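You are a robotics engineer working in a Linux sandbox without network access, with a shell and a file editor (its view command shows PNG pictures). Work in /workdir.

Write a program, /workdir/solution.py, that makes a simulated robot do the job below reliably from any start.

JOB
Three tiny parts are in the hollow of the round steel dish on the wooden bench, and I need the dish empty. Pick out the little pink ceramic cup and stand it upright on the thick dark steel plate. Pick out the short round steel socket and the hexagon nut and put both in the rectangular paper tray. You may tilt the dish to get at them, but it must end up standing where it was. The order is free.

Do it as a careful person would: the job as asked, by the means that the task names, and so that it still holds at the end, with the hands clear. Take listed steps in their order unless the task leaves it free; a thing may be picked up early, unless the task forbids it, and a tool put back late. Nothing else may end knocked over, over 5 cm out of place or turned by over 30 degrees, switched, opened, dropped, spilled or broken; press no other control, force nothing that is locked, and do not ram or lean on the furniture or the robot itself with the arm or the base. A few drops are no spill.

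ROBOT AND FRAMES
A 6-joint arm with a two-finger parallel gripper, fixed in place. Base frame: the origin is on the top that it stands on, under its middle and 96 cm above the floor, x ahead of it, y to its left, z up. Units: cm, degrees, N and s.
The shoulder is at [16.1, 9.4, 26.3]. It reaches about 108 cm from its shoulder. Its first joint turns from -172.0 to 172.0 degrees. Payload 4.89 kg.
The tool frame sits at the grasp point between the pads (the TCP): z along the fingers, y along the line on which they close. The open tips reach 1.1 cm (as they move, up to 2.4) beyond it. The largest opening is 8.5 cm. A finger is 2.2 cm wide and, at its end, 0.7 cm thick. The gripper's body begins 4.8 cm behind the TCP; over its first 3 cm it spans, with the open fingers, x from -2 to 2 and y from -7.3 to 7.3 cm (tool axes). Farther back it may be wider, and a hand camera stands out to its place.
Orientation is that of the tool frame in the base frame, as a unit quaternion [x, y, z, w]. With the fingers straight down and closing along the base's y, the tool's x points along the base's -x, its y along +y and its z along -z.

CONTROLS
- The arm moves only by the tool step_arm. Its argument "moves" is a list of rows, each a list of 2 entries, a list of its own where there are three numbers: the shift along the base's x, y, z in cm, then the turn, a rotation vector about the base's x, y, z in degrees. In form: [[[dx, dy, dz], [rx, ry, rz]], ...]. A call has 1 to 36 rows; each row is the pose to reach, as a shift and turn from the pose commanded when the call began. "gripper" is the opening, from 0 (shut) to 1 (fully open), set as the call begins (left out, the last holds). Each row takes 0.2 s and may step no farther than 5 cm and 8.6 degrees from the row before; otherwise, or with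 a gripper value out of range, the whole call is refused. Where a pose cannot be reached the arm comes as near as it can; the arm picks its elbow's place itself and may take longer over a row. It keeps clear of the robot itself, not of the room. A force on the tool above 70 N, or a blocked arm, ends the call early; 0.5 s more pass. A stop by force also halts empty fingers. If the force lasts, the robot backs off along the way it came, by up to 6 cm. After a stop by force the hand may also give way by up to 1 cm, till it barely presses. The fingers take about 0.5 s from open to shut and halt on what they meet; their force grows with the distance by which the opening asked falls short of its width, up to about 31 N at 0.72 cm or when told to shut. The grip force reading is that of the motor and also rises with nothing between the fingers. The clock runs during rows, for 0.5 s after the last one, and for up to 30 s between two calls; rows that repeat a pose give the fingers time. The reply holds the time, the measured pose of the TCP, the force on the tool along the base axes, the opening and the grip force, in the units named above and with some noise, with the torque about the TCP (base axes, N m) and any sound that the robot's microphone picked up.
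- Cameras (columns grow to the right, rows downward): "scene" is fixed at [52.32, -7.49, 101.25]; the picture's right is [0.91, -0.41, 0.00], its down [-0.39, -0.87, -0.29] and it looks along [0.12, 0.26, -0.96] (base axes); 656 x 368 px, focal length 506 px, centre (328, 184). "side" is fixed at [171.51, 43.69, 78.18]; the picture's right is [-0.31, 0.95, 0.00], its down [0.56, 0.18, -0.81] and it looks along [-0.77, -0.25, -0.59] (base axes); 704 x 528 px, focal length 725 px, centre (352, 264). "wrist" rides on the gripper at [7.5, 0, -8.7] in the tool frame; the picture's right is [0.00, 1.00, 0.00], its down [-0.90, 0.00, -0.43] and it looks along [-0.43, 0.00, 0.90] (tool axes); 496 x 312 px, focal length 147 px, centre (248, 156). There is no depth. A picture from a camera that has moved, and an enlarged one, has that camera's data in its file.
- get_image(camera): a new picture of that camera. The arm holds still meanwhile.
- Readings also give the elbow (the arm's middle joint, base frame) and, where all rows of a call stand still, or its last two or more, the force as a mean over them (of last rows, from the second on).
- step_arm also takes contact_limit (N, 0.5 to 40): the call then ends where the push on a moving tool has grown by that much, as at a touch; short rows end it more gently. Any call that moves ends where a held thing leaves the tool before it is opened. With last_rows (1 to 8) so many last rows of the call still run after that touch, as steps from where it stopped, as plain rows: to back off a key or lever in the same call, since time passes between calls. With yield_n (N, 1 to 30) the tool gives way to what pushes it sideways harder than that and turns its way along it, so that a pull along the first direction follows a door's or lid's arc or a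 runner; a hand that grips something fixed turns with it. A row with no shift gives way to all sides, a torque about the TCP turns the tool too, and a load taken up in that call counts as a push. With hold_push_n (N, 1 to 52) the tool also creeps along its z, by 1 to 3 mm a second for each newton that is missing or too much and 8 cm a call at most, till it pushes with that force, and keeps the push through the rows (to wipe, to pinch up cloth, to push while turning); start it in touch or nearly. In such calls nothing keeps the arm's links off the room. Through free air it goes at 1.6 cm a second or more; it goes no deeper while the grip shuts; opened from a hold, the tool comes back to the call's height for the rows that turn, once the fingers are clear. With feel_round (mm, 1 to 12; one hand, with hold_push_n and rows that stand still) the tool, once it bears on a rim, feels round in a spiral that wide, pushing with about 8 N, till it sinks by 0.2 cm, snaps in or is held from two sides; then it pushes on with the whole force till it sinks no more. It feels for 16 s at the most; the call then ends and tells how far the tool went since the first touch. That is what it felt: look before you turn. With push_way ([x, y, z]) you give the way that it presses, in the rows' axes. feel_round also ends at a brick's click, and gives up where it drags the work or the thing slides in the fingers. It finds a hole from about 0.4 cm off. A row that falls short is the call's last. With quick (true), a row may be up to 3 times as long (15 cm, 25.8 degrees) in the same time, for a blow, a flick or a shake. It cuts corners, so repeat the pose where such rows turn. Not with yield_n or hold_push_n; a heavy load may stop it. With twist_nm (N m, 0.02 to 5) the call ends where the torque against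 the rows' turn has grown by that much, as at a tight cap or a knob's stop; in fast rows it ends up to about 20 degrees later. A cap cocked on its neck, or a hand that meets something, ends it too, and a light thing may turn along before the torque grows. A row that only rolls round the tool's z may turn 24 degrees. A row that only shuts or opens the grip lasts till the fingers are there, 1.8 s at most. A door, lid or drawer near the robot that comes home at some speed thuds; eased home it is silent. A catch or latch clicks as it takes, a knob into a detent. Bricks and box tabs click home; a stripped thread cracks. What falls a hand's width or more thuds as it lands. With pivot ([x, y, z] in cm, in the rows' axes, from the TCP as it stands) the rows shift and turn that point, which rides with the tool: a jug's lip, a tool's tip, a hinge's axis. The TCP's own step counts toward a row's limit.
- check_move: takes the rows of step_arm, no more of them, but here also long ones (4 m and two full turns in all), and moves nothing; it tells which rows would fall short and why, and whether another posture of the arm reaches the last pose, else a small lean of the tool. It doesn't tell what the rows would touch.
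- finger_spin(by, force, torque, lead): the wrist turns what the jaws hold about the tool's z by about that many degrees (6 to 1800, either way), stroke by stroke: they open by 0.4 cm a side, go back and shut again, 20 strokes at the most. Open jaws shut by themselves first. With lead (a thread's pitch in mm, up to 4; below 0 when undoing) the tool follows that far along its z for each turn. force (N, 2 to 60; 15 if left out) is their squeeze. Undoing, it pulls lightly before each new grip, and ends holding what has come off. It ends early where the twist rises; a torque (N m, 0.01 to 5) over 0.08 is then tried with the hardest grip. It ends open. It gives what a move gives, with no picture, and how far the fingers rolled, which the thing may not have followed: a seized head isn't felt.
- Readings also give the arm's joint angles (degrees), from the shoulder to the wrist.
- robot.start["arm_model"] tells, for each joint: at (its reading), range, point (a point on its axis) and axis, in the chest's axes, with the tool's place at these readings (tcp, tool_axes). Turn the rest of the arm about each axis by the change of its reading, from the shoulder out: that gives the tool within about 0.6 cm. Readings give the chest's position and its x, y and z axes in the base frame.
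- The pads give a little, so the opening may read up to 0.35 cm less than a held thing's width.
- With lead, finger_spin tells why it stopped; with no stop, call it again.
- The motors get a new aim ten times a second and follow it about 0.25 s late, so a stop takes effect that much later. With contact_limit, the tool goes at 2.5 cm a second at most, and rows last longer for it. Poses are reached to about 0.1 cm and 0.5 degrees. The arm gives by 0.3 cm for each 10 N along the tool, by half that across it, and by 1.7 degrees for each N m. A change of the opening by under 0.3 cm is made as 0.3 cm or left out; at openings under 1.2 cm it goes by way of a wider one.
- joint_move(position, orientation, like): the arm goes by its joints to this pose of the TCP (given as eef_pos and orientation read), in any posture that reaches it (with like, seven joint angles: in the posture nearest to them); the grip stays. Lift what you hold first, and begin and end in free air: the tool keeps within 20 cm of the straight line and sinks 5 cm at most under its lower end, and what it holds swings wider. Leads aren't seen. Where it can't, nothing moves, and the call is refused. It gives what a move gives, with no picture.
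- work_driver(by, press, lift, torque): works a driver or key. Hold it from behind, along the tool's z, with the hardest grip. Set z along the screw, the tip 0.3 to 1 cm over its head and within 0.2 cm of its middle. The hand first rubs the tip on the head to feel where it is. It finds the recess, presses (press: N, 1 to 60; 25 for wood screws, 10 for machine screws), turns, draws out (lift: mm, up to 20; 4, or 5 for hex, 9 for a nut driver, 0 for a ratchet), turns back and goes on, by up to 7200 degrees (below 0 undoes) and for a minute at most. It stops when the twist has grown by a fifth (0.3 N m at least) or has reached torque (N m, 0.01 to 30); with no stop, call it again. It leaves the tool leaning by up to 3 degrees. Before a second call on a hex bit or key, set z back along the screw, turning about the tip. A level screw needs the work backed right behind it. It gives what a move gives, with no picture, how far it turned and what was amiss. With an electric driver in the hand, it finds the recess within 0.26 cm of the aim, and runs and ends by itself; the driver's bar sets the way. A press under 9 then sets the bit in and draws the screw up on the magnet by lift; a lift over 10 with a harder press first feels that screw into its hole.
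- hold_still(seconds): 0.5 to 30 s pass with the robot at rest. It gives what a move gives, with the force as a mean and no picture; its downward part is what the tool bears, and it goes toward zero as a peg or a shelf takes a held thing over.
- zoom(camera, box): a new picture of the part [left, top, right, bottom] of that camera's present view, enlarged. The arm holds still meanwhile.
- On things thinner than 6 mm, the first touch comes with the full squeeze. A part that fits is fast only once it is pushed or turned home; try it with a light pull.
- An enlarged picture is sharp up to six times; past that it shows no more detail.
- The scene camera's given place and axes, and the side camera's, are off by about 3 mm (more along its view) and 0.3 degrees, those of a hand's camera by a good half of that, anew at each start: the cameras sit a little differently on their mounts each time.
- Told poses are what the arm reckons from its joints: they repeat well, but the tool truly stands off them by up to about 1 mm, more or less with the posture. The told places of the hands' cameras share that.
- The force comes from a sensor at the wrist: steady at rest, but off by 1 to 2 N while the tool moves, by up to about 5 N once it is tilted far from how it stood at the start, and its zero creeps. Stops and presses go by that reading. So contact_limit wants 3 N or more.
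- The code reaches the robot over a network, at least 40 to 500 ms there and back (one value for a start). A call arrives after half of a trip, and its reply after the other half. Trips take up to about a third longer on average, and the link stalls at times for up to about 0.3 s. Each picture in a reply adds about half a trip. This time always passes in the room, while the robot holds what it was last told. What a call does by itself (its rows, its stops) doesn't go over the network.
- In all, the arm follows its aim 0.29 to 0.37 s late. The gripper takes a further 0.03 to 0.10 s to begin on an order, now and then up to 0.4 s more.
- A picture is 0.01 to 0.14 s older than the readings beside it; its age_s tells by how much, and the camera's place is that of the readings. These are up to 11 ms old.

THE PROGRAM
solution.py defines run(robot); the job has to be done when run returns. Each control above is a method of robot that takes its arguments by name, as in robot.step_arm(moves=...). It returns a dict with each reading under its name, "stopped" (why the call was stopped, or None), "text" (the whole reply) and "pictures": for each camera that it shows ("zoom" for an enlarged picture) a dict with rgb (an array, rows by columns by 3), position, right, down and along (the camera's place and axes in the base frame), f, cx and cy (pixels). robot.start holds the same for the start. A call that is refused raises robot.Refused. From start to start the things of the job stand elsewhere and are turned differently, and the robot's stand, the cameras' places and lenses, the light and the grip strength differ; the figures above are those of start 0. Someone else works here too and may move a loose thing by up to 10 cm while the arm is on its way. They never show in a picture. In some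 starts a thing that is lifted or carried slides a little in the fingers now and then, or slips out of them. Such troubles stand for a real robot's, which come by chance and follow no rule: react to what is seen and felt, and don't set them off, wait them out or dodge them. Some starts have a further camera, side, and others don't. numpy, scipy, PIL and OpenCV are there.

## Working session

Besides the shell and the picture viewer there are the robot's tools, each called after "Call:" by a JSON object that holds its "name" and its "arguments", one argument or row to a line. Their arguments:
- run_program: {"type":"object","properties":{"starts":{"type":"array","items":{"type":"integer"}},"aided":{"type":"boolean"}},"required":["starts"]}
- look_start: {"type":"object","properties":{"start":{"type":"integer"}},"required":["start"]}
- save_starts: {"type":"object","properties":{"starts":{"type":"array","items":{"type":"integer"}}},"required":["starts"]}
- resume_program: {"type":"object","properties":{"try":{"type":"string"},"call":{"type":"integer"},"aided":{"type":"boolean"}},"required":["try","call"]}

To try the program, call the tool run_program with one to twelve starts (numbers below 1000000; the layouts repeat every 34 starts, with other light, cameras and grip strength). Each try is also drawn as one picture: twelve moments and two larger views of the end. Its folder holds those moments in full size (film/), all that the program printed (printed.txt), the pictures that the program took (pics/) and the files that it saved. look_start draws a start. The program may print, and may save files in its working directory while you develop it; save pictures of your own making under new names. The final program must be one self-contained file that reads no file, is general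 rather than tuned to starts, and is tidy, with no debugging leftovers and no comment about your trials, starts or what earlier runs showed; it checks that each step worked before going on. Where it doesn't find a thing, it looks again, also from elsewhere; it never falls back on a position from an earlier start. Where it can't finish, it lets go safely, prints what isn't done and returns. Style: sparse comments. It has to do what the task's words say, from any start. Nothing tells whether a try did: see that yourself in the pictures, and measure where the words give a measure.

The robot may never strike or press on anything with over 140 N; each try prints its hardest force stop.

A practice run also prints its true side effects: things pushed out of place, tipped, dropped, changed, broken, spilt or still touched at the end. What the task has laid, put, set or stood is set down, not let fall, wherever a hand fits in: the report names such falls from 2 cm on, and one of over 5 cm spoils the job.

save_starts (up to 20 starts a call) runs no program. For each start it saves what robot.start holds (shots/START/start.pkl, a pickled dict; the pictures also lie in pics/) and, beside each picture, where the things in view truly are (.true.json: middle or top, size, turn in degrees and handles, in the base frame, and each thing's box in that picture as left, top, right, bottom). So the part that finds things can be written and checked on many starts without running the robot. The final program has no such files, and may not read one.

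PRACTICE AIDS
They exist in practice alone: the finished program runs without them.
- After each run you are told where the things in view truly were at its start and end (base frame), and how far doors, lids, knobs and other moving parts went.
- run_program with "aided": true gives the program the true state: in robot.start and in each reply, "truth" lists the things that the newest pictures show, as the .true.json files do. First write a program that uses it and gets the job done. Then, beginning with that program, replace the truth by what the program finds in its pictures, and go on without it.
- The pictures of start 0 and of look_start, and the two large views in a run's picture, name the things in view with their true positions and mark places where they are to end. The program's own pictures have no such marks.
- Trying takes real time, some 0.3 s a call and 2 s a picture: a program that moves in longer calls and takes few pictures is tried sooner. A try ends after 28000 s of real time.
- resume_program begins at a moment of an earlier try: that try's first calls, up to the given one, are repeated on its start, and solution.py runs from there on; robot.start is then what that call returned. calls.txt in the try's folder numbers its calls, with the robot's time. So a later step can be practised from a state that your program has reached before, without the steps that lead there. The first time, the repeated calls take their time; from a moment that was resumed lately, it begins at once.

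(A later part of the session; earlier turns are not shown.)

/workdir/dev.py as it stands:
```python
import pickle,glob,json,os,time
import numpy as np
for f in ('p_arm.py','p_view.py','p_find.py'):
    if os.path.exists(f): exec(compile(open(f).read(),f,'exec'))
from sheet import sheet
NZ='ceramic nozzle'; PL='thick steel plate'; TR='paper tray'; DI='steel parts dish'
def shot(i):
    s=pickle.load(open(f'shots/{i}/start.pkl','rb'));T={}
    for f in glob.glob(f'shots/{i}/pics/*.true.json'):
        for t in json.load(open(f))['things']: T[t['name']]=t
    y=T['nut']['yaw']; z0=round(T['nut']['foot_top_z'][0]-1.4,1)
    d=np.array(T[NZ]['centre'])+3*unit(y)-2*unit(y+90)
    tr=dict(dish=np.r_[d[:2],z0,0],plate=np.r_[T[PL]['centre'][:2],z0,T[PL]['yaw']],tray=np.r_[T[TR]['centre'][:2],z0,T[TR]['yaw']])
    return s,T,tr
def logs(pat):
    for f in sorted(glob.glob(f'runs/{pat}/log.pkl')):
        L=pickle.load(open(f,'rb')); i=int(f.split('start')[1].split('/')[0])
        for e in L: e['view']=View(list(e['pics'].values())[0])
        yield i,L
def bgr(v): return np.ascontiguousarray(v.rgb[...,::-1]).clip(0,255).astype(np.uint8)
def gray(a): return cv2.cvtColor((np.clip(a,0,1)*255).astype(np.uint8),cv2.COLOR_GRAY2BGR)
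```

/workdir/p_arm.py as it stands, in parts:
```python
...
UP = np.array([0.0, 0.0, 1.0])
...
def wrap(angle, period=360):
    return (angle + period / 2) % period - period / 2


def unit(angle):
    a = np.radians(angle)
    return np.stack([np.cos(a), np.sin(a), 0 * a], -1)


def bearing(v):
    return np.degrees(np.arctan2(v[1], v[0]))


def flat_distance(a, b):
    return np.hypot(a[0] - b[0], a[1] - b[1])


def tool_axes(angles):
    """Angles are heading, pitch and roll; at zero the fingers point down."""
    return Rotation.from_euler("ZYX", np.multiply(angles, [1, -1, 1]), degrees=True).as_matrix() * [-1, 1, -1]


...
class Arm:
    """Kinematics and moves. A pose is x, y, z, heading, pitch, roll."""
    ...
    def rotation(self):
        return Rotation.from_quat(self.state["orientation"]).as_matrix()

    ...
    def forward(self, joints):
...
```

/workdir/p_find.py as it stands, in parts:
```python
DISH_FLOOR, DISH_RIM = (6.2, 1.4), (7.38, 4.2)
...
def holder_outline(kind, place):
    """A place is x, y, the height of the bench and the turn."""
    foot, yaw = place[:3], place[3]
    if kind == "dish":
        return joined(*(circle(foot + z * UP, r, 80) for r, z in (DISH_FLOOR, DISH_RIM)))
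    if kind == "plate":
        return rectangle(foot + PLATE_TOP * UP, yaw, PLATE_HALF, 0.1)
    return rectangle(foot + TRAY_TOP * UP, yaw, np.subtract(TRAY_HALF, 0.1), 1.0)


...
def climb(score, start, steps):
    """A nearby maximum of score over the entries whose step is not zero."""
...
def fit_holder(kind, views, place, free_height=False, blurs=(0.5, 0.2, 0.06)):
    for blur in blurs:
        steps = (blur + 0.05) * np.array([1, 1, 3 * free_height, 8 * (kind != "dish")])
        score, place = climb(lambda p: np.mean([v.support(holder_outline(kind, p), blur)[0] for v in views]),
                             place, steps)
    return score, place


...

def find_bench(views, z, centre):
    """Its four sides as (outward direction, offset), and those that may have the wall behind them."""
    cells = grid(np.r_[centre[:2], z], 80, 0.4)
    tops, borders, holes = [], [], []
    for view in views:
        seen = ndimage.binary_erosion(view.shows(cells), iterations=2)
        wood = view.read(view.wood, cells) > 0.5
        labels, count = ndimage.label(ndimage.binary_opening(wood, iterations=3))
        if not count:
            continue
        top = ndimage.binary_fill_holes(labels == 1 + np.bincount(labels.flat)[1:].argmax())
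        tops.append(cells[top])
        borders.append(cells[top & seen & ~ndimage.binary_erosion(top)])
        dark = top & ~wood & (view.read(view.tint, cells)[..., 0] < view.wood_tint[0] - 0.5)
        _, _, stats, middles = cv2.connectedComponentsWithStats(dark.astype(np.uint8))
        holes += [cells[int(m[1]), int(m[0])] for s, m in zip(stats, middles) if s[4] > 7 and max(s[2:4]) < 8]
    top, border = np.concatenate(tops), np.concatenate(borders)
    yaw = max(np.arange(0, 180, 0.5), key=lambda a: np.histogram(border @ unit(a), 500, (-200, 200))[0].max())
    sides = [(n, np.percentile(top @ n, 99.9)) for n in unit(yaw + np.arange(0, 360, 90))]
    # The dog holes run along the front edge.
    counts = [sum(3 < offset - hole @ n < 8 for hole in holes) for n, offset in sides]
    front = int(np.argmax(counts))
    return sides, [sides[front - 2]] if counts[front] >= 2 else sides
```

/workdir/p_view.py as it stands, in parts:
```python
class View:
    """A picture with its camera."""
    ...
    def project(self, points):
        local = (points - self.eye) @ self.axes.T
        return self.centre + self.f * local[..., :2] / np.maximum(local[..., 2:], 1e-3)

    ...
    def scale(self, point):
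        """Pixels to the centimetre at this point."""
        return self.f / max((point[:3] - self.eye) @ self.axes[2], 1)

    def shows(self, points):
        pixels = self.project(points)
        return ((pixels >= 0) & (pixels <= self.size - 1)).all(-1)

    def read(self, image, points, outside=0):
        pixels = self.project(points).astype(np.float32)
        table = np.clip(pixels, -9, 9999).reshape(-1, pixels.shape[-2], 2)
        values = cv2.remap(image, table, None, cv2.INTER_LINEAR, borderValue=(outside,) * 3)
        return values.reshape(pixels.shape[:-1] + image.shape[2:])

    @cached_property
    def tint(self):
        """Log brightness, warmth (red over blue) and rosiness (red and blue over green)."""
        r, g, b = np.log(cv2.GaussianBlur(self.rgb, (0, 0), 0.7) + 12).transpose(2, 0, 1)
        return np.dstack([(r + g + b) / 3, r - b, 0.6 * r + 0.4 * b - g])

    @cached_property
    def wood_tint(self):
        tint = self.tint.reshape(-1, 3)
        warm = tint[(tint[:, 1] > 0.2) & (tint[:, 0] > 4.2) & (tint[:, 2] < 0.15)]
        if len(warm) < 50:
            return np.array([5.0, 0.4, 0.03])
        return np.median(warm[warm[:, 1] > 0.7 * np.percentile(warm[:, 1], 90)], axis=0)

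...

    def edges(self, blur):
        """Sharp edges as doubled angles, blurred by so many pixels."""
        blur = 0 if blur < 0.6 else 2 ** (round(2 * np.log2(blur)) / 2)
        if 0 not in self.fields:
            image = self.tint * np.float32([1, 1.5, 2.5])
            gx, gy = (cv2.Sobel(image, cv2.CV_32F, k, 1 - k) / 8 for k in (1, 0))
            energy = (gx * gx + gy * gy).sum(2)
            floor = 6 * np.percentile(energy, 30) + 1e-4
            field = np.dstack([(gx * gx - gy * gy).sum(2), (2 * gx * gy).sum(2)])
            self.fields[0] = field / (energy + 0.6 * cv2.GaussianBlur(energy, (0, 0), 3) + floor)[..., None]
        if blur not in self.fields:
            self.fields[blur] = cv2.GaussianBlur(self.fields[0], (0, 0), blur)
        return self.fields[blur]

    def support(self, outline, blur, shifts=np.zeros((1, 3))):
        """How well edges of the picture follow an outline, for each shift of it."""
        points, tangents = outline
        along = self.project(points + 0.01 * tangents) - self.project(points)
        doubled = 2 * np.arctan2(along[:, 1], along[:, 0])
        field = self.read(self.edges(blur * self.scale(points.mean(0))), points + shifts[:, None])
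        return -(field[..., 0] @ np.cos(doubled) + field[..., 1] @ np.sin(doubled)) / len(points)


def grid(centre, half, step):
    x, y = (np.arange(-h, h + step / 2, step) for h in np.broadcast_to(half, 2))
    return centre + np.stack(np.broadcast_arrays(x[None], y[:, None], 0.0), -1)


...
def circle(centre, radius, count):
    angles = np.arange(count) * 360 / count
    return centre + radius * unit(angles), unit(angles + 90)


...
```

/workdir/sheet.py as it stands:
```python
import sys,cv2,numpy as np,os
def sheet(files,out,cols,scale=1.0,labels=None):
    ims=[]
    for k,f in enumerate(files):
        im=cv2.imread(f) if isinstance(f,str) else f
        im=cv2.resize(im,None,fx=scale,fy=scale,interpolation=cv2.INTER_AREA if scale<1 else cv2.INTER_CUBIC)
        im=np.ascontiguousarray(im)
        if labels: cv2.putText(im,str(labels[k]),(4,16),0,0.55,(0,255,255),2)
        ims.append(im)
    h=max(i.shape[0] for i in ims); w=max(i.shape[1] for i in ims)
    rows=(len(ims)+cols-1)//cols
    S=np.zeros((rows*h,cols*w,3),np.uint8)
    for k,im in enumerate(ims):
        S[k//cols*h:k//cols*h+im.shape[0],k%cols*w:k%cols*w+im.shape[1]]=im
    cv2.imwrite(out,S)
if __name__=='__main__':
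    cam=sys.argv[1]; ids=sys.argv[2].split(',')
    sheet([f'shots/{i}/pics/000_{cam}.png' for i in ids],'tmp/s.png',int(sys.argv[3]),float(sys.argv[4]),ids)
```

View /workdir/tmp/s.png

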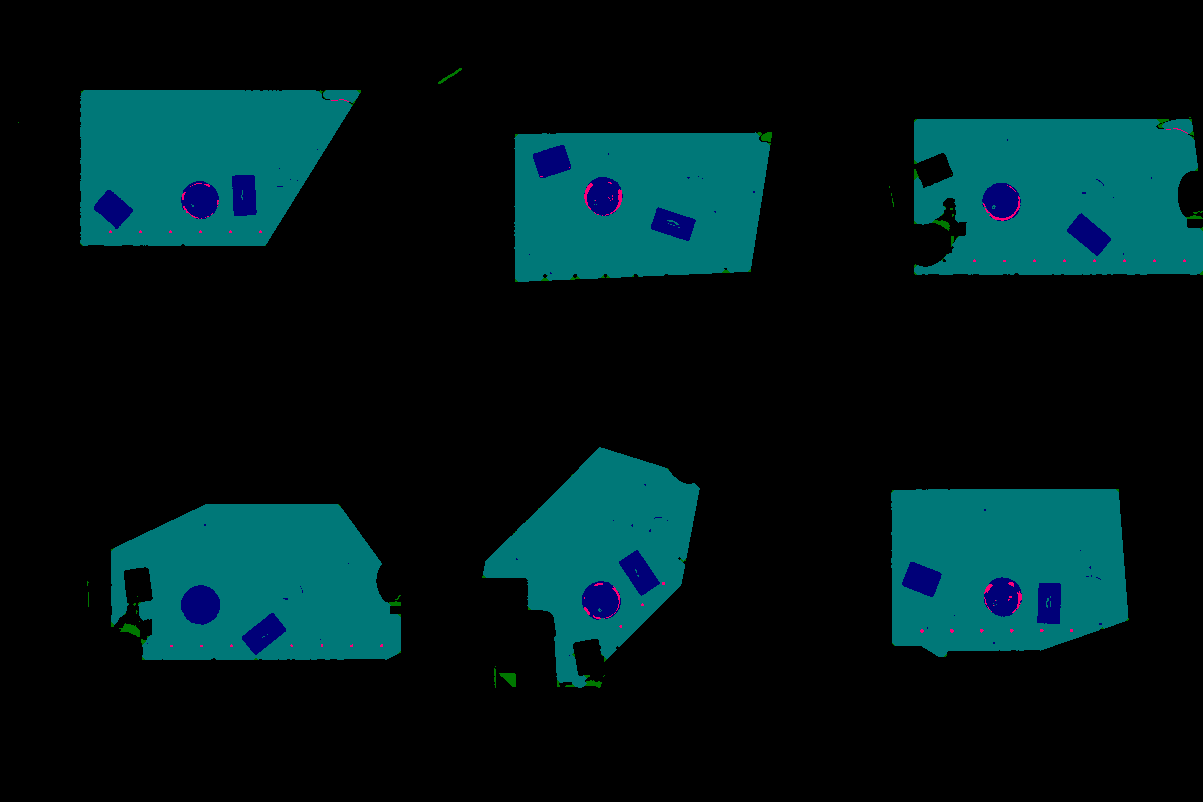

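```bash
cd /workdir && python - <<'EOF'
s=open('p_find.py').read()
a=s.index('def find_bench')
s=s[:a]+'''def find_bench(views, z, centre):
    """Its four sides as (outward direction, offset), and those that may have the wall behind them."""
    cells = grid(np.r_[centre[:2], z], 80, 0.4)
    tops, borders, holes = [], [], []
    for view in views:
        seen = ndimage.binary_erosion(view.shows(cells), iterations=2)
        wood, light = view.read(view.wood, cells) > 0.5, view.read(view.tint, cells, 9)[..., 0]
        labels, count = ndimage.label(ndimage.binary_opening(wood, iterations=3))
        if count:
            top = ndimage.binary_fill_holes(labels == 1 + np.bincount(labels.flat)[1:].argmax())
            tops.append(cells[top])
            borders.append(cells[top & seen & ~ndimage.binary_erosion(top)])
        dots = (light == ndimage.minimum_filter(light, 9)) & (light < view.wood_tint[0] - 0.7)
        holes += [p for p in cells[dots] if view.read(view.wood, circle(p, 1.6, 12)[0], 0.8).min() > 0.5]
    top, border = np.concatenate(tops), np.concatenate(borders)
    yaw = max(np.arange(0, 180, 0.5), key=lambda a: np.histogram(border @ unit(a), 500, (-200, 200))[0].max())
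    sides = [(n, np.percentile(top @ n, 99.9)) for n in unit(yaw + np.arange(0, 360, 90))]
    # The dog holes run along the front edge.
    counts = [sum(offset - hole @ n < 11 for hole in holes) for n, offset in sides]
    front = int(np.argmax(counts))
    return sides, [sides[front - 2]] if counts[front] >= 2 else sides
'''
open('p_find.py','w').write(s)
EOF
cat > t3.py <<'EOF'
from dev import *
for i in sorted(int(x) for x in os.listdir('shots')):
    s,T,tr=shot(i); v=View(s['pictures']['scene']); z=tr['dish'][2]
    sides,w=find_bench([v],z,tr['dish']); print(i,[(round(bearing(n)),round(float(o),1)) for n,o in sides],[(round(bearing(n))) for n,o in w])
EOF
python t3.py
python - <<'EOF'
import os; os.chdir('/workdir')
from dev import *
ims=[];lab=[]
for i,L in logs('007_*'):
    e=[e for e in L if e['tag']=='dishA'][0]; ims.append(bgr(e['view'])); lab.append(i); print(i,e['view'].size,e['view'].f)
sheet(ims,'tmp/s.png',4,1,lab)
EOF
```

```text
0 [(90, 37.2), (180, -39.8), (-90, 24.4), (0, 158.2)] [-90]
1 [(90, 38.0), (180, -40.8), (-90, 23.8), (0, 134.1)] [-90]
2 [(90, 33.0), (180, -40.1), (-90, 29.0), (0, 149.7)] [-90]
3 [(90, 33.8), (180, -40.6), (-90, 25.0), (0, 141.4)] [-90]
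4 [(90, 27.9), (180, -39.8), (-90, 34.1), (0, 154.6)] [-90]
5 [(90, 37.7), (180, -45.2), (-90, 24.3), (0, 125.6)] [-90]
6 [(90, 26.8), (180, -40.0), (-90, 34.8), (0, 141.2)] [-90]
7 [(90, 38.3), (180, -45.0), (-90, 23.7), (0, 108.5)] [-90]
8 [(90, 38.2), (180, -39.4), (-90, 23.8), (0, 154.6)] [-90]
9 [(90, 27.6), (180, -40.5), (-90, 34.0), (0, 154.5)] [-90]
10 [(44, 38.3), (134, -5.9), (-136, 23.8), (-45, 98.0)] [-136]
11 [(90, 37.2), (180, -40.3), (-90, 24.0), (0, 161.5)] [-90]
12 [(0, 84.4), (90, 30.3), (180, 12.0), (-90, 40.9)] [0, 90, 180, -90]
13 [(90, 37.2), (180, -40.8), (-90, 24.8), (0, 146.8)] [-90]
14 [(0, 36.7), (90, 9.8), (180, 25.3), (-90, 65.4)] [180]
15 [(90, 36.6), (180, -40.2), (-90, 25.4), (0, 135.0)] [-90]
16 [(90, 40.8), (180, -40.2), (-90, 24.8), (0, 133.8)] [-90]
17 [(90, 31.5), (180, -40.2), (-90, 29.3), (0, 153.0)] [-90]
18 [(90, 29.4), (180, 21.4), (-90, 32.6), (0, 84.6)] [90]
19 [(90, 37.2), (180, -40.2), (-90, 23.6), (0, 115.0)] [-90]
20 [(90, 36.8), (180, -40.5), (-90, 24.8), (0, 131.3)] [-90]
21 [(90, 38.0), (180, -40.6), (-90, 24.0), (0, 159.4)] [-90]
22 [(90, 39.9), (180, -41.0), (-90, 23.7), (0, 149.4)] [-90]
23 [(44, 38.3), (134, 10.4), (-136, 23.5), (-45, 108.4)] [-136]
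24 [(90, 36.8), (180, -39.8), (-90, 24.4), (0, 152.6)] [-90]
25 [(90, 33.0), (180, -40.5), (-90, 28.6), (0, 138.1)] [-90]
26 [(90, 36.7), (-180, -45.0), (-89, 24.0), (1, 134.1)] [-89]
28 [(90, 38.1), (180, -39.4), (-90, 24.3), (0, 140.6)] [-90]
29 [(46, 37.6), (136, 9.6), (-135, 24.4), (-44, 113.9)] [-135]
30 [(0, 37.1), (90, 9.5), (180, 24.5), (-90, 67.7)] [180]
31 [(90, 37.2), (180, -40.0), (-90, 24.4), (0, 113.6)] [-90]
32 [(90, 37.5), (180, -39.8), (-90, 24.5), (0, 122.2)] [-90]
34 [(90, 37.2), (180, -39.8), (-90, 22.0), (0, 135.0)] [-90]
35 [(90, 38.6), (180, -40.5), (-90, 23.3), (0, 152.8)] [-90]
36 [(90, 33.4), (180, -40.1), (-90, 29.8), (0, 146.5)] [-90]
37 [(90, 37.4), (180, -40.6), (-90, 24.6), (0, 144.2)] [-90]
38 [(90, 28.3), (180, -40.2), (-90, 33.7), (0, 154.2)] [-90]
39 [(90, 36.9), (180, -46.0), (-90, 24.7), (0, 126.0)] [-90]
1 [496 312] 300.8
11 [496 312] 302.8
12 [496 312] 300.8
14 [496 312] 300.8
18 [496 312] 302.8
29 [496 312] 302.8
3 [496 312] 302.8
30 [496 312] 302.8
4 [496 312] 300.8
5 [496 312] 302.8
7 [496 312] 302.8
8 [496 312] 300.8
```

View /workdir/tmp/s.png

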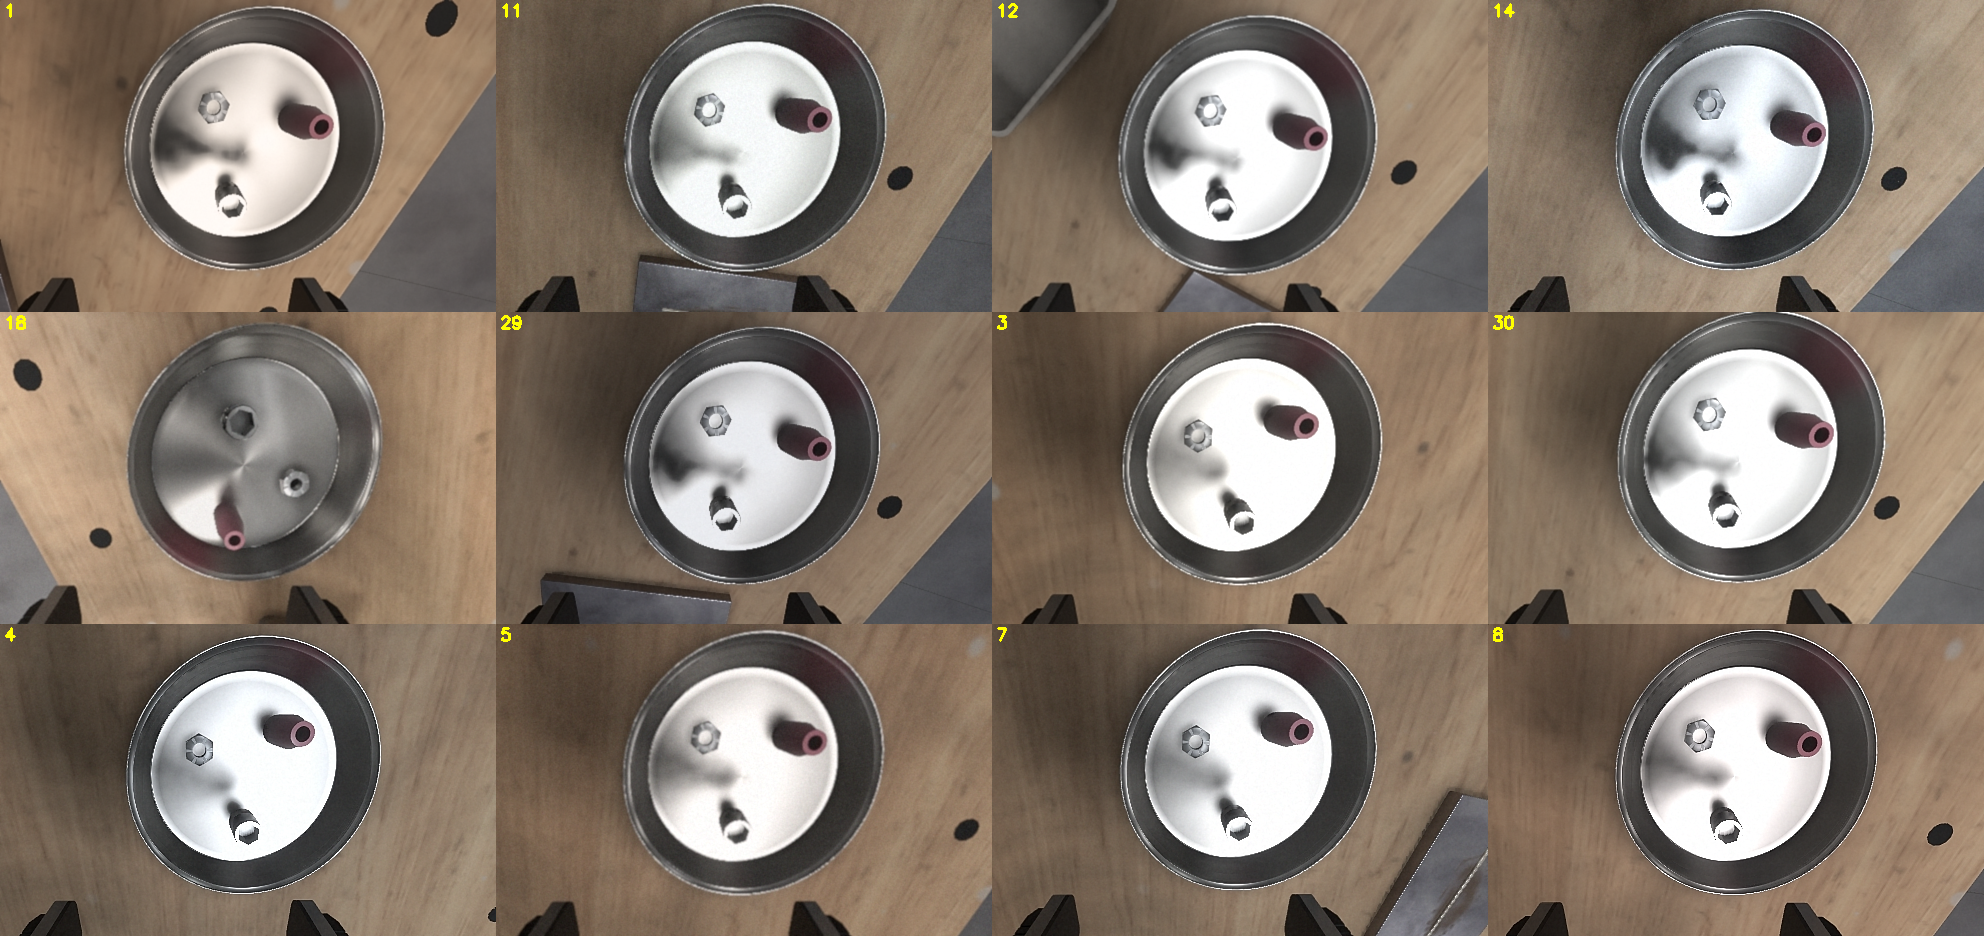

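```bash
cd /workdir && python - <<'EOF'
from dev import *
ims=[];lab=[]
for i,L in logs('007_*'):
    e=[e for e in L if e['tag']=='high'][0]; ims.append(bgr(e['view'])); lab.append(i)
sheet(ims,'tmp/s.png',4,1,lab)
sheet([im[150:290,130:366] for im in ims[:4]],'tmp/s2.png',2,4,lab)
s,T,tr=shot(0)
class R: start=s
a=Arm(R); tcp,tool,P,A=a.forward(np.array([0,30,90,120,90,0.])); print(tcp,tool,P.round(1),A.round(2),sep='\n')
print(T.keys()); print([t for n,t in T.items() if 'jug' in n or 'pitch' in n])
EOF
```

```text
[71.19584062 13.3986991  19.31432866]
[[-1.00000019e+00 -1.23439785e-04 -9.15223875e-05]
 [-1.23481953e-04  1.00000007e+00 -8.59036072e-05]
 [ 9.15730016e-05 -8.56923056e-05 -1.00000012e+00]]
[[ 6.   0.  26.3]
 [ 6.  13.8 26.3]
 [27.3  0.7 63.1]
 [61.2  0.7 43.5]
 [61.2 13.4 43.5]
 [71.2 13.4 33.5]]
[[ 0.  0.  1.]
 [-0.  1.  0.]
 [-0.  1. -0.]
 [ 0. -1. -0.]
 [-1. -0.  0.]
 [-0. -0. -1.]]
dict_keys(['ceramic nozzle', 'thick steel plate', 'socket', 'paper tray', 'nut'])
[]
```

View /workdir/tmp/s.png

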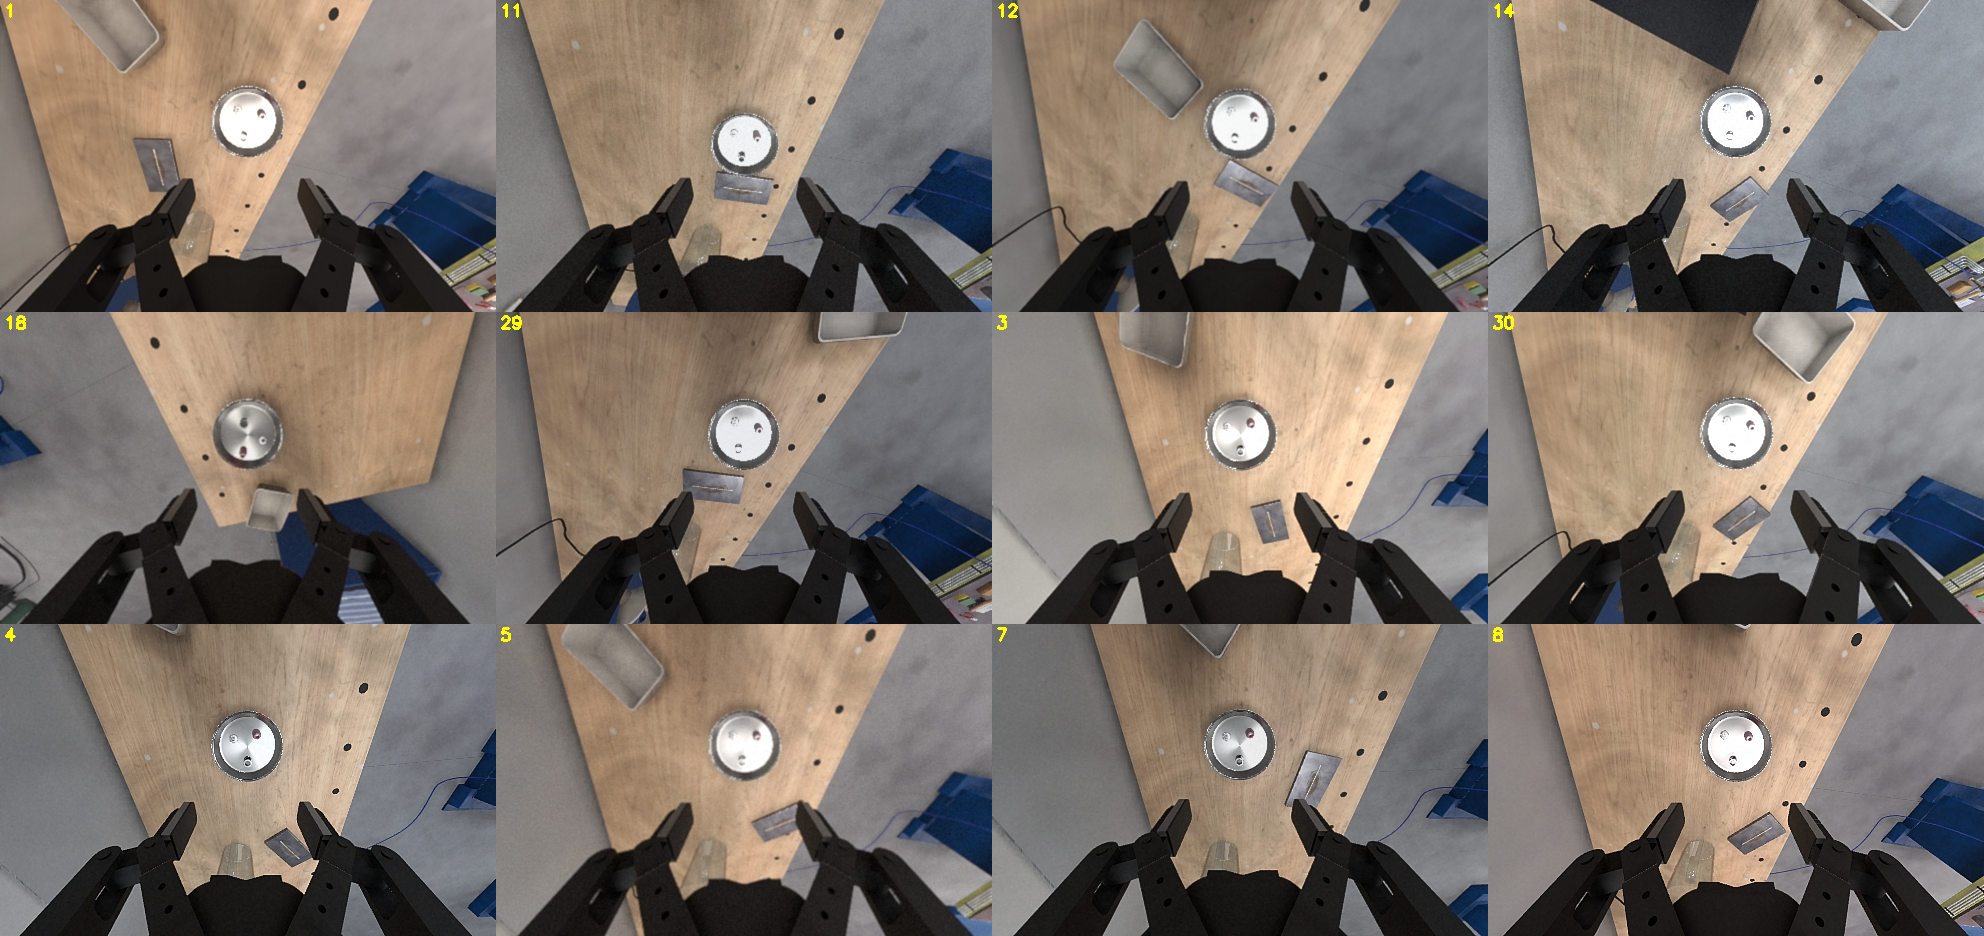

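View /workdir/tmp/s2.png

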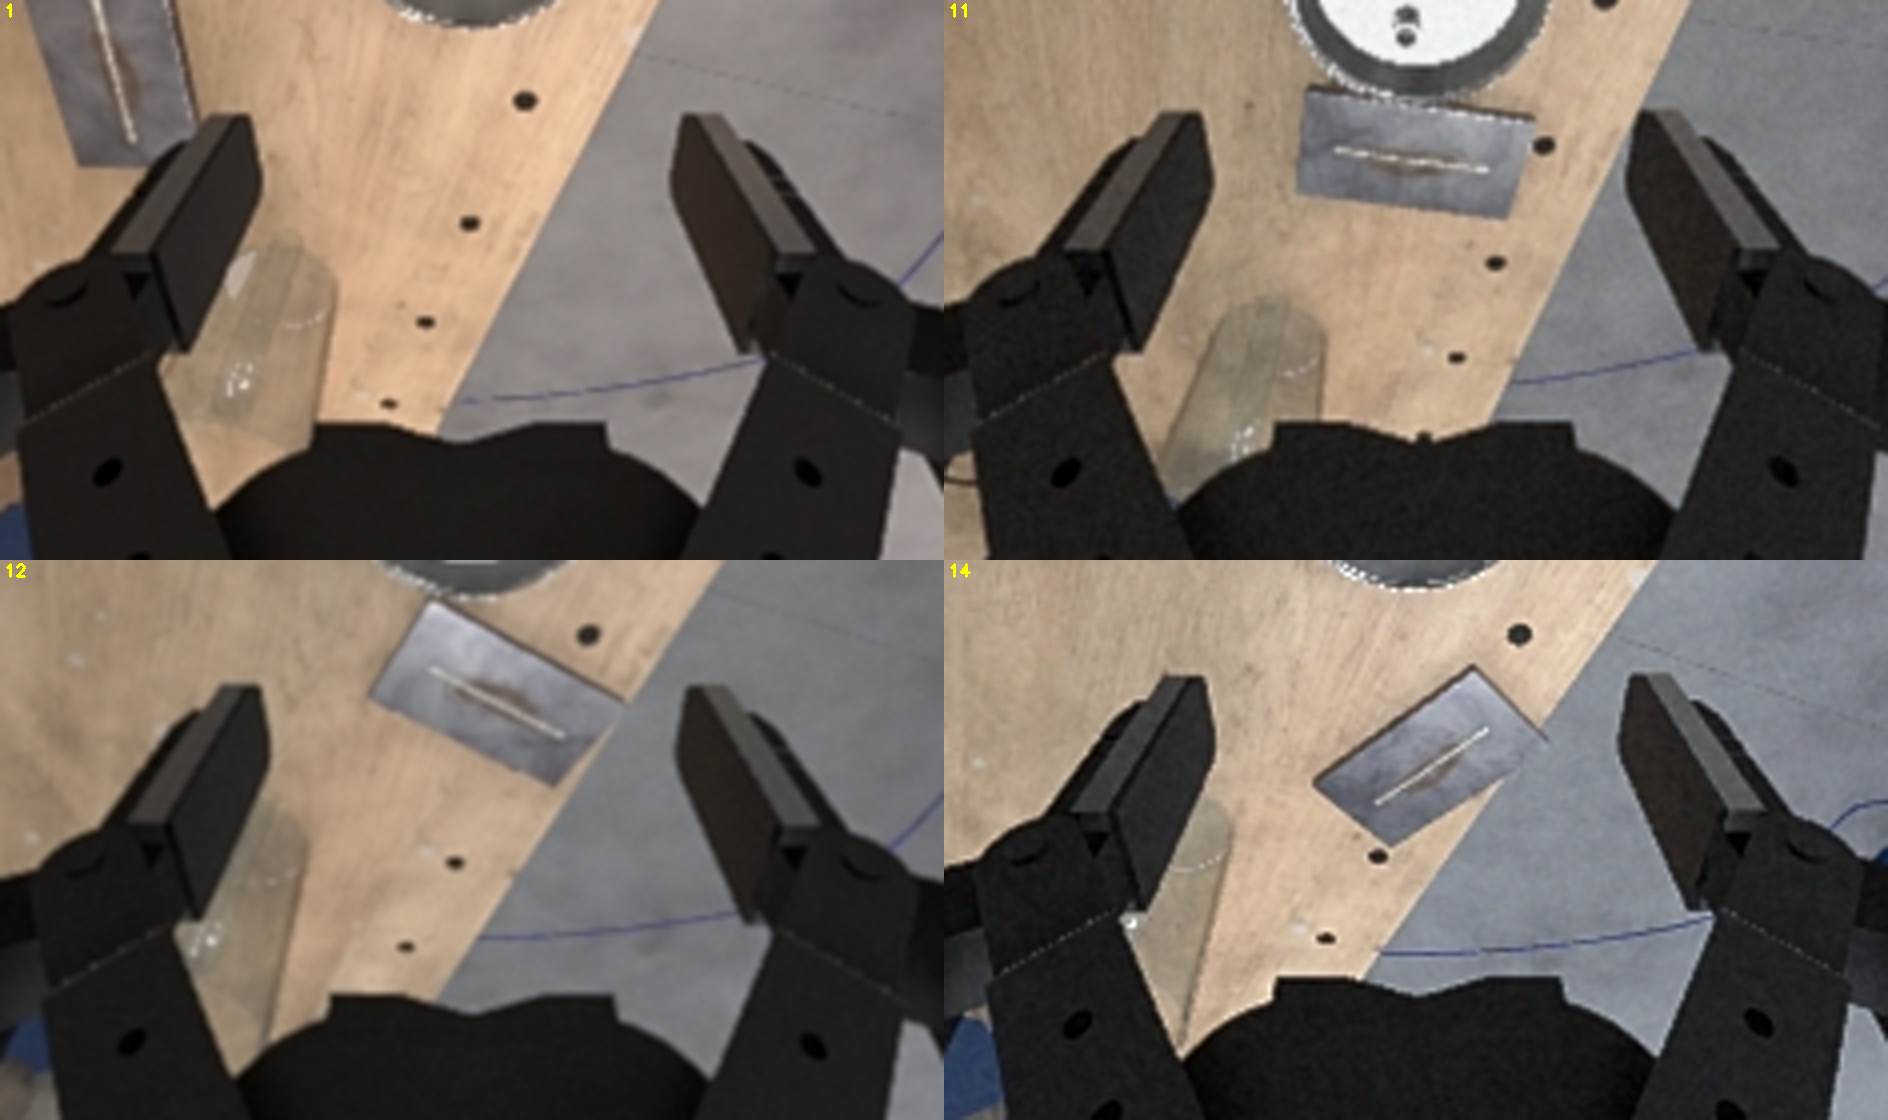

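```bash
cd /workdir && python - <<'EOF'
s=open('p_view.py').read()
a=s.index('    def support')
s=s[:a]+'''    def support(self, outline, blur):
        """How well edges of the picture follow outlines, given as points and strokes."""
        points, strokes = outline
        pixels = self.project(points)
        dx, dy = np.moveaxis(self.project(points + 0.01 * strokes) - pixels, -1, 0)
        field = sample(self.edges(blur * self.scale(points.reshape(-1, 3).mean(0))), pixels)
        length = np.hypot(dx, dy) + 1e-9
        return ((field[..., 0] * (dy * dy - dx * dx) - field[..., 1] * 2 * dx * dy) / length).sum(-1) / length.sum(-1)


def sample(image, pixels, outside=0):
    table = np.clip(pixels, -9, 9999).astype(np.float32).reshape(-1, pixels.shape[-2], 2)
    values = cv2.remap(image, table, None, cv2.INTER_LINEAR, borderValue=(outside,) * 3)
    return values.reshape(pixels.shape[:-1] + image.shape[2:])


def grid(centre, half, step):
    x, y = (np.arange(-h, h + step / 2, step) for h in np.broadcast_to(half, 2))
    return centre + np.stack(np.broadcast_arrays(x[None], y[:, None], 0.0), -1)


def joined(outlines):
    return tuple(np.concatenate(column, -2) for column in zip(*outlines))


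def circle(centre, radius, count):
    angles = np.arange(count) * 360 / count
    return centre + radius * unit(angles), unit(angles + 90) * 2 * np.pi * radius / count


def line(a, b, count):
    stroke = np.subtract(b, a) / count
    points = np.linspace(a + stroke / 2, b - stroke / 2, count, axis=-2)
    return points, np.broadcast_to(stroke[..., None, :], points.shape)


def rectangle(centre, yaw, half, corner):
    sides = []
    for k in range(4):
        middle = centre + half[k % 2] * unit(yaw + 90 * k)
        reach = (half[1 - k % 2] - corner) * unit(yaw + 90 * k + 90)
        sides.append(line(middle - reach, middle + reach, int(6 * half[1 - k % 2])))
    return joined(sides)
'''
a=s.index('        pixels = self.project(points).astype'); b=s.index('    @cached_property')
s=s[:a]+'        return sample(image, self.project(points), outside)\n\n'+s[b:]
open('p_view.py','w').write(s)
s=open('p_find.py').read()
s=s.replace('joined(*(circle(foot + z * UP, r, 80) for r, z in (DISH_FLOOR, DISH_RIM)))','joined(circle(foot + z * UP, r, 80) for r, z in (DISH_FLOOR, DISH_RIM))').replace('holder_outline(kind, p), blur)[0]','holder_outline(kind, p), blur)')
s+='''

def lens_error(view, tcp, rotation):
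    """How far the wrist camera sits from its told place, by the outline of the open fingers."""
    corners = np.array([[1.1, 4.95, 0.3], [1.1, 4.95, 1.1], [1.1, 4.25, 1.1], [-1.1, 4.25, 1.1], [-1.1, 4.25, -2.4]])
    points, strokes = joined(line(a * [1, side, 1], b * [1, side, 1], 10)
                             for side in (-1, 1) for a, b in zip(corners, corners[1:]))
    error = np.zeros(3)
    for blur in (0.3, 0.12, 0.04):
        score, error = climb(lambda e: view.support((tcp + (points - e) @ rotation.T, strokes @ rotation.T), blur),
                             error, np.full(3, blur))
    return score, error
'''
open('p_find.py','w').write(s)
EOF
cat > t4.py <<'EOF'
from dev import *
ims=[];lab=[]
for i,L in logs('007_*'):
    T=L[0]['truth']; y=T['nut']['yaw']; z0=round(T['nut']['foot_top_z'][0]-1.4,1)
    d=np.array(T[NZ]['centre'])+3*unit(y)-2*unit(y+90)
    if DI in T: d=np.array(T[DI]['centre'])
    d=np.r_[d[:2],z0,0]
    e=L[0]; R=tool_axes(e['pose'][3:]); sc,err=lens_error(e['view'],e['pose'][:3],R)
    vs=[L[1]['view'],L[2]['view']]; R1=tool_axes(L[1]['pose'][3:])
    s0,p0=fit_holder('dish',vs,d,True)
    for k in (1,2): L[k]['view'].eye+=tool_axes(L[k]['pose'][3:])@err
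    s1,p1=fit_holder('dish',vs,d,True)
    print(i,'%.2f'%sc,err.round(2),'before',((p0-d)[:3]@R1).round(2),'after',((p1-d)[:3]@R1).round(2),'%.2f'%s1,DI in T,e['width'])
EOF
python t4.py
```

```text
1 0.68 [0.   0.13 0.36] before [ 0.12 -0.11 -0.32] after [0.13 0.02 0.05] 0.61 True 8.51
11 0.67 [-0.17 -0.06  0.39] before [ 0.18  0.03 -0.4 ] after [-0.   -0.03 -0.02] 0.56 True 8.52
12 0.69 [ 0.28 -0.04  0.32] before [-0.26 -0.02 -0.31] after [ 0.01 -0.05  0.02] 0.59 True 8.51
14 0.70 [ 0.09 -0.06  0.21] before [-0.02  0.07 -0.18] after [0.08 0.01 0.04] 0.59 True 8.51
18 0.67 [ 0.05  0.09 -0.04] before [0.   0.04 0.04] after [ 0.05  0.13 -0.  ] 0.55 True 8.51
29 0.68 [0.25 0.06 0.08] before [-0.18  0.02 -0.05] after [0.08 0.08 0.04] 0.59 True 8.51
3 0.68 [ 0.15 -0.27  0.35] before [-0.13  0.23 -0.28] after [ 0.01 -0.04  0.07] 0.56 True 8.53
30 0.70 [-0.28 -0.14  0.66] before [ 0.3   0.2  -0.62] after [0.02 0.05 0.03] 0.58 True 8.53
4 0.68 [0.1  0.08 0.13] before [-0.05 -0.19 -0.04] after [ 0.06 -0.11  0.1 ] 0.56 True 8.51
5 0.65 [-0.05 -0.04  0.29] before [ 0.08  0.   -0.32] after [ 0.03 -0.03 -0.02] 0.58 True 8.53
7 0.69 [-0.1  -0.17 -0.02] before [0.22 0.   0.13] after [ 0.12 -0.17  0.13] 0.56 True 8.53
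8 0.68 [-0.06 -0.01  0.47] before [ 0.13  0.06 -0.36] after [0.07 0.05 0.1 ] 0.57 True 8.53
```

```bash
cd /workdir && cat > p_part.py <<'EOF'


# Profiles as (distance from the middle, radius), and the radius of the bore.
SHAPES = {"cup": ([(-2.35, 0.9), (0.45, 0.9), (2.35, 0.6)], 0.35),
          "socket": ([(-1.4, 0.92), (1.4, 0.92)], 0.7),
          "nut": ([(-0.4, 0.8), (0.4, 0.8)], 0.42)}


@dataclass
class Part:
    """Yaw is the way a lying part's top points, or the way a flat of a standing part faces."""
    kind: str
    foot: np.ndarray
    yaw: float
    lying: bool
    score: float = 0.0

    @property
    def rise(self):
        end, radius = SHAPES[self.kind][0][0]
        return radius if self.lying else -end

    @property
    def middle(self):
        return self.foot + self.rise * UP

    @property
    def axes(self):
        ahead, left = unit(self.yaw), unit(self.yaw + 90)
        return np.array([-UP, left, ahead] if self.lying else [ahead, left, UP])

    def distance(self, points):
        """From its side to these points, seen from above."""
        d = (points - self.foot) * [1, 1, 0]
        reach = self.lying * max(SHAPES[self.kind][0][-1][0] - 0.5, 0)
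        d = d - np.clip(d @ unit(self.yaw), -reach, reach)[..., None] * unit(self.yaw)
        return np.linalg.norm(d, axis=-1) - 0.95


def part_outline(kind, middle, axes, eye):
    (profile, bore), angles = SHAPES[kind], np.arange(7.5, 360, 15)
    facing = np.round(angles / 60) * 60 if kind == "nut" else angles
    ring, normals = unit(angles) @ axes, unit(facing) @ axes
    pieces = []
    for height, radius in (profile[0], profile[-1]):
        centre = middle[..., None, :] + height * axes[2]
        end_seen = height * (eye - centre) @ axes[2] > 0
        points = centre + radius * ring / np.cos(np.radians(angles - facing))[:, None]
        seen = end_seen | (((eye - points) * normals).sum(-1) > 0)
        pieces.append((points, 0.26 * radius * np.cross(axes[2], normals) * seen[..., None]))
        pieces.append((centre + bore * ring[::2], 0.52 * bore * np.cross(axes[2], ring[::2]) * end_seen[..., None]))
    side = np.cross(eye - middle, axes[2])
    side /= np.linalg.norm(side, axis=-1, keepdims=True) + 1e-9
    for sign in () if kind == "nut" else (-1, 1):
        corners = [middle + height * axes[2] + sign * radius * side for height, radius in profile]
        pieces += [line(a, b, 7) for a, b in zip(corners, corners[1:])]
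    return joined(pieces)


def likeness(views, kind, middle, axes, blur):
    """How well a part of this kind would explain the views, by its edges and its colour."""
    scores = []
    for view in views:
        body = middle[..., None, :] + np.linspace(-0.7, 0.7, 5)[:, None] * SHAPES[kind][0][0][0] * axes[2]
        pink = view.read(view.pink, body).mean(-1)
        edges = view.support(part_outline(kind, middle, axes, view.eye), blur)
        scores.append(edges * (pink if kind == "cup" else 1 - 0.7 * pink))
    return (np.mean(scores, axis=0) + np.min(scores, axis=0)) / 2


def fit_part(views, part, blurs=(0.12, 0.04)):
    def moved(place, score=0.0):
        return Part(part.kind, place[:3], place[3], part.lying, score)

    place = np.r_[part.foot, part.yaw]
    for blur in blurs:
        steps = (blur + 0.03) * np.array([1, 1, 0, 60 * (part.lying or part.kind == "nut")])
        score, place = climb(lambda p: likeness(views, part.kind, moved(p).middle, moved(p).axes, blur), place, steps)
    return moved(place, score)


def candidates(views, kind, feet):
    """The best fits of one kind of part, standing and lying, at any of these points."""
    found = []
    for lying, yaws in ((False, (0, 20, 40) if kind == "nut" else (0,)), (True, range(0, 360 if kind == "cup" else 180, 20))):
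        trials = [Part(kind, feet, yaw, lying) for yaw in yaws]
        scores = np.array([likeness(views, kind, t.middle, t.axes, 0.16) for t in trials])
        for _ in range(2):
            turn, k = np.unravel_index(scores.argmax(), scores.shape)
            found.append(fit_part(views, Part(kind, feet[k], yaws[turn], lying)))
            scores[:, np.linalg.norm(feet - feet[k], axis=1) < 1.5] = -1
    return found
EOF
python - <<'EOF'
s=open('/workdir/p_view.py').read()
s=s.replace('''    def edges(self, blur):''','''    @cached_property
    def pink(self):
        return np.clip((self.tint[..., 2] - 0.08) / 0.1, 0, 1)

    def edges(self, blur):''')
open('/workdir/p_view.py','w').write(s)
s=open('/workdir/dev.py').read()
s=s.replace("'p_find.py')","'p_find.py','p_part.py')")
s+='''
NAME={'cup':NZ,'socket':'socket','nut':'nut'}
def clogs(pat):
    for i,L in logs(pat):
        e=L[0]; sc,err=lens_error(e['view'],e['pose'][:3],tool_axes(e['pose'][3:]))
        for e in L:
            if 'scene' not in e['pics'] and e['tag']!='end': e['view'].eye+=tool_axes(e['pose'][3:])@err
        yield i,L
def draw(v,outs,scale=2):
    im=cv2.resize(bgr(v),None,fx=scale,fy=scale,interpolation=cv2.INTER_CUBIC)
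    for (P,S),col in outs:
        for p,s in zip(P,S):
            if np.linalg.norm(s)>0:
                a,b=(((v.project(q)+.5)*scale-.5)*16 for q in (p-.3*s,p+.3*s)); cv2.line(im,tuple(map(int,a)),tuple(map(int,b)),col,1,cv2.LINE_AA,4)
    return im
'''
open('/workdir/dev.py','w').write(s)
EOF
cat > t5.py <<'EOF'
from dev import *
import sys
for i,L in clogs(sys.argv[1]):
    z0=round(L[0]['truth']['nut']['foot_top_z'][0]-1.4,1)
    for k,e in enumerate(L):
        if e['tag']=='dishA':
            t0=time.time()
            vs=[e['view'],L[k+1]['view']]; T=L[k+1]['truth']
            sc,d=fit_holder('dish',vs,np.r_[T[DI]['centre'][:2],z0,0],True)
            feet=grid(d[:3]+1.4*UP,5.6,.3).reshape(-1,3); feet=feet[np.linalg.norm(feet-d[:3],axis=1)<5.8]
            out='%2d'%i
            for kind,n in NAME.items():
                c=np.array(T[n]['centre']); C=candidates(vs,kind,feet)
                good=[p for p in C if flat_distance(p.foot,c)<.6 and not p.lying]; bad=[p for p in C if not any(p is g for g in good)]
                g=max(good,key=lambda p:p.score) if good else None; b=max(bad,key=lambda p:p.score)
                near=min(NAME,key=lambda q:flat_distance(T[NAME[q]]['centre'],b.foot)); near=near if flat_distance(T[NAME[near]]['centre'],b.foot)<2 else '-'
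                out+=' | %s '%kind[0]+('%.2f e%.2f'%(g.score,flat_distance(g.foot,c)) if g else 'MISS      ' if flat_distance(c,d)<7 else 'out       ')+' f%.2f%s%s'%(b.score,'L' if b.lying else 'U',near[0])
                if kind=='nut' and g: out+=' y%.0f'%wrap(g.yaw-T[n]['yaw'],60)
            print(out,'%.1fs'%(time.time()-t0))
EOF
python t5.py '007_*'
```

```text
 1 | c 0.54 e0.07 f0.06Lc | s 0.32 e0.14 f0.19Ls | n 0.36 e0.10 f0.24Lc y26 3.4s
 1 | c out        f0.00U- | s 0.30 e0.14 f0.19Ls | n 0.36 e0.09 f0.23Ln y26 3.3s
 1 | c out        f0.00U- | s out        f0.16Ln | n 0.37 e0.08 f0.19Ln y24 2.7s
11 | c 0.41 e0.07 f0.05Lc | s 0.30 e0.05 f0.20Lc | n 0.36 e0.02 f0.18Lc y25 2.2s
11 | c out        f0.00U- | s 0.31 e0.05 f0.14Ln | n 0.36 e0.02 f0.17Ln y25 2.0s
11 | c out        f0.00U- | s out        f0.16Ln | n 0.35 e0.04 f0.16Ln y25 2.2s
12 | c 0.43 e0.04 f0.05Lc | s 0.29 e0.13 f0.20Ls | n 0.37 e0.04 f0.20Us y-29 2.1s
12 | c out        f0.00U- | s 0.33 e0.12 f0.22Ls | n 0.38 e0.03 f0.21Us y25 2.1s
12 | c out        f0.00U- | s out        f0.17Ln | n 0.40 e0.01 f0.19Ln y25 2.1s
14 | c 0.50 e0.06 f0.06Lc | s 0.31 e0.06 f0.19Ls | n 0.35 e0.02 f0.19Lc y23 2.1s
14 | c out        f0.00U- | s 0.32 e0.08 f0.16L- | n 0.34 e0.05 f0.20Us y24 2.3s
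14 | c out        f0.00U- | s out        f0.13Ln | n 0.35 e0.04 f0.20Ln y23 2.0s
18 | c 0.53 e0.10 f0.10Lc | s 0.29 e0.10 f0.19L- | n 0.48 e0.07 f0.31Lc y-22 2.1s
18 | c out        f0.00U- | s 0.31 e0.09 f0.17Ls | n 0.49 e0.06 f0.28Us y-22 2.0s
18 | c out        f0.00U- | s out        f0.13L- | n 0.49 e0.08 f0.27L- y-22 2.0s
29 | c 0.49 e0.01 f0.06Lc | s 0.33 e0.07 f0.21Ls | n 0.34 e0.13 f0.20Lc y23 2.1s
29 | c out        f0.00U- | s 0.33 e0.08 f0.20Ls | n 0.39 e0.10 f0.19Us y-26 2.0s
29 | c out        f0.00U- | s 0.29 e0.12 f0.22L- | n 0.38 e0.11 f0.21Us y29 1.9s
29 | c out        f0.00U- | s out        f0.14Ln | n 0.35 e0.11 f0.18Ln y-27 2.0s
 3 | c 0.33 e0.11 f0.04Lc | s 0.30 e0.04 f0.22Lc | n 0.32 e0.02 f0.28Lc y28 2.1s
 3 | c out        f0.00U- | s 0.31 e0.06 f0.16Ln | n 0.35 e0.03 f0.16Ln y26 2.0s
 3 | c out        f0.00U- | s out        f0.15Ln | n 0.34 e0.02 f0.16Ln y28 2.0s
 3 | c out        f0.00U- | s out        f0.21Ln | n 0.51 e0.04 f0.19Ln y25 2.6s
30 | c 0.52 e0.03 f0.06Lc | s 0.30 e0.10 f0.18Ls | n 0.39 e0.10 f0.22Lc y24 2.2s
30 | c out        f0.00U- | s 0.29 e0.10 f0.19Ls | n 0.37 e0.09 f0.19Ln y-25 2.4s
30 | c out        f0.00U- | s out        f0.19Ln | n 0.35 e0.09 f0.19Ln y-25 2.3s
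 4 | c 0.32 e0.11 f0.05Lc | s 0.34 e0.10 f0.18Lc | n 0.36 e0.09 f0.24Lc y-28 2.2s
 4 | c out        f0.00U- | s 0.33 e0.09 f0.17Ls | n 0.36 e0.06 f0.18Us y-26 2.1s
 4 | c out        f0.00U- | s out        f0.15L- | n 0.36 e0.07 f0.13Ln y29 2.1s
 5 | c 0.48 e0.05 f0.06Lc | s 0.29 e0.05 f0.15Ls | n 0.37 e0.02 f0.26Lc y26 2.2s
 5 | c out        f0.00U- | s 0.28 e0.06 f0.16Ln | n 0.34 e0.00 f0.17Ln y29 2.0s
 5 | c out        f0.00U- | s out        f0.18Ln | n 0.33 e0.03 f0.18Ln y-30 2.1s
 7 | c 0.33 e0.25 f0.06Lc | s 0.32 e0.19 f0.19Ls | n 0.35 e0.19 f0.28Lc y28 2.3s
 7 | c out        f0.00U- | s 0.30 e0.16 f0.16Ls | n 0.36 e0.17 f0.17Ls y29 2.1s
 7 | c out        f0.00U- | s out        f0.17L- | n 0.36 e0.18 f0.16Ln y-28 2.1s
 8 | c 0.52 e0.04 f0.07Lc | s 0.33 e0.07 f0.17Ln | n 0.35 e0.09 f0.20Lc y26 2.1s
 8 | c out        f0.00U- | s 0.31 e0.06 f0.16Ls | n 0.35 e0.10 f0.20Ln y28 2.0s
 8 | c out        f0.00U- | s out        f0.14Un | n 0.39 e0.06 f0.19Ln y26 2.0s
```

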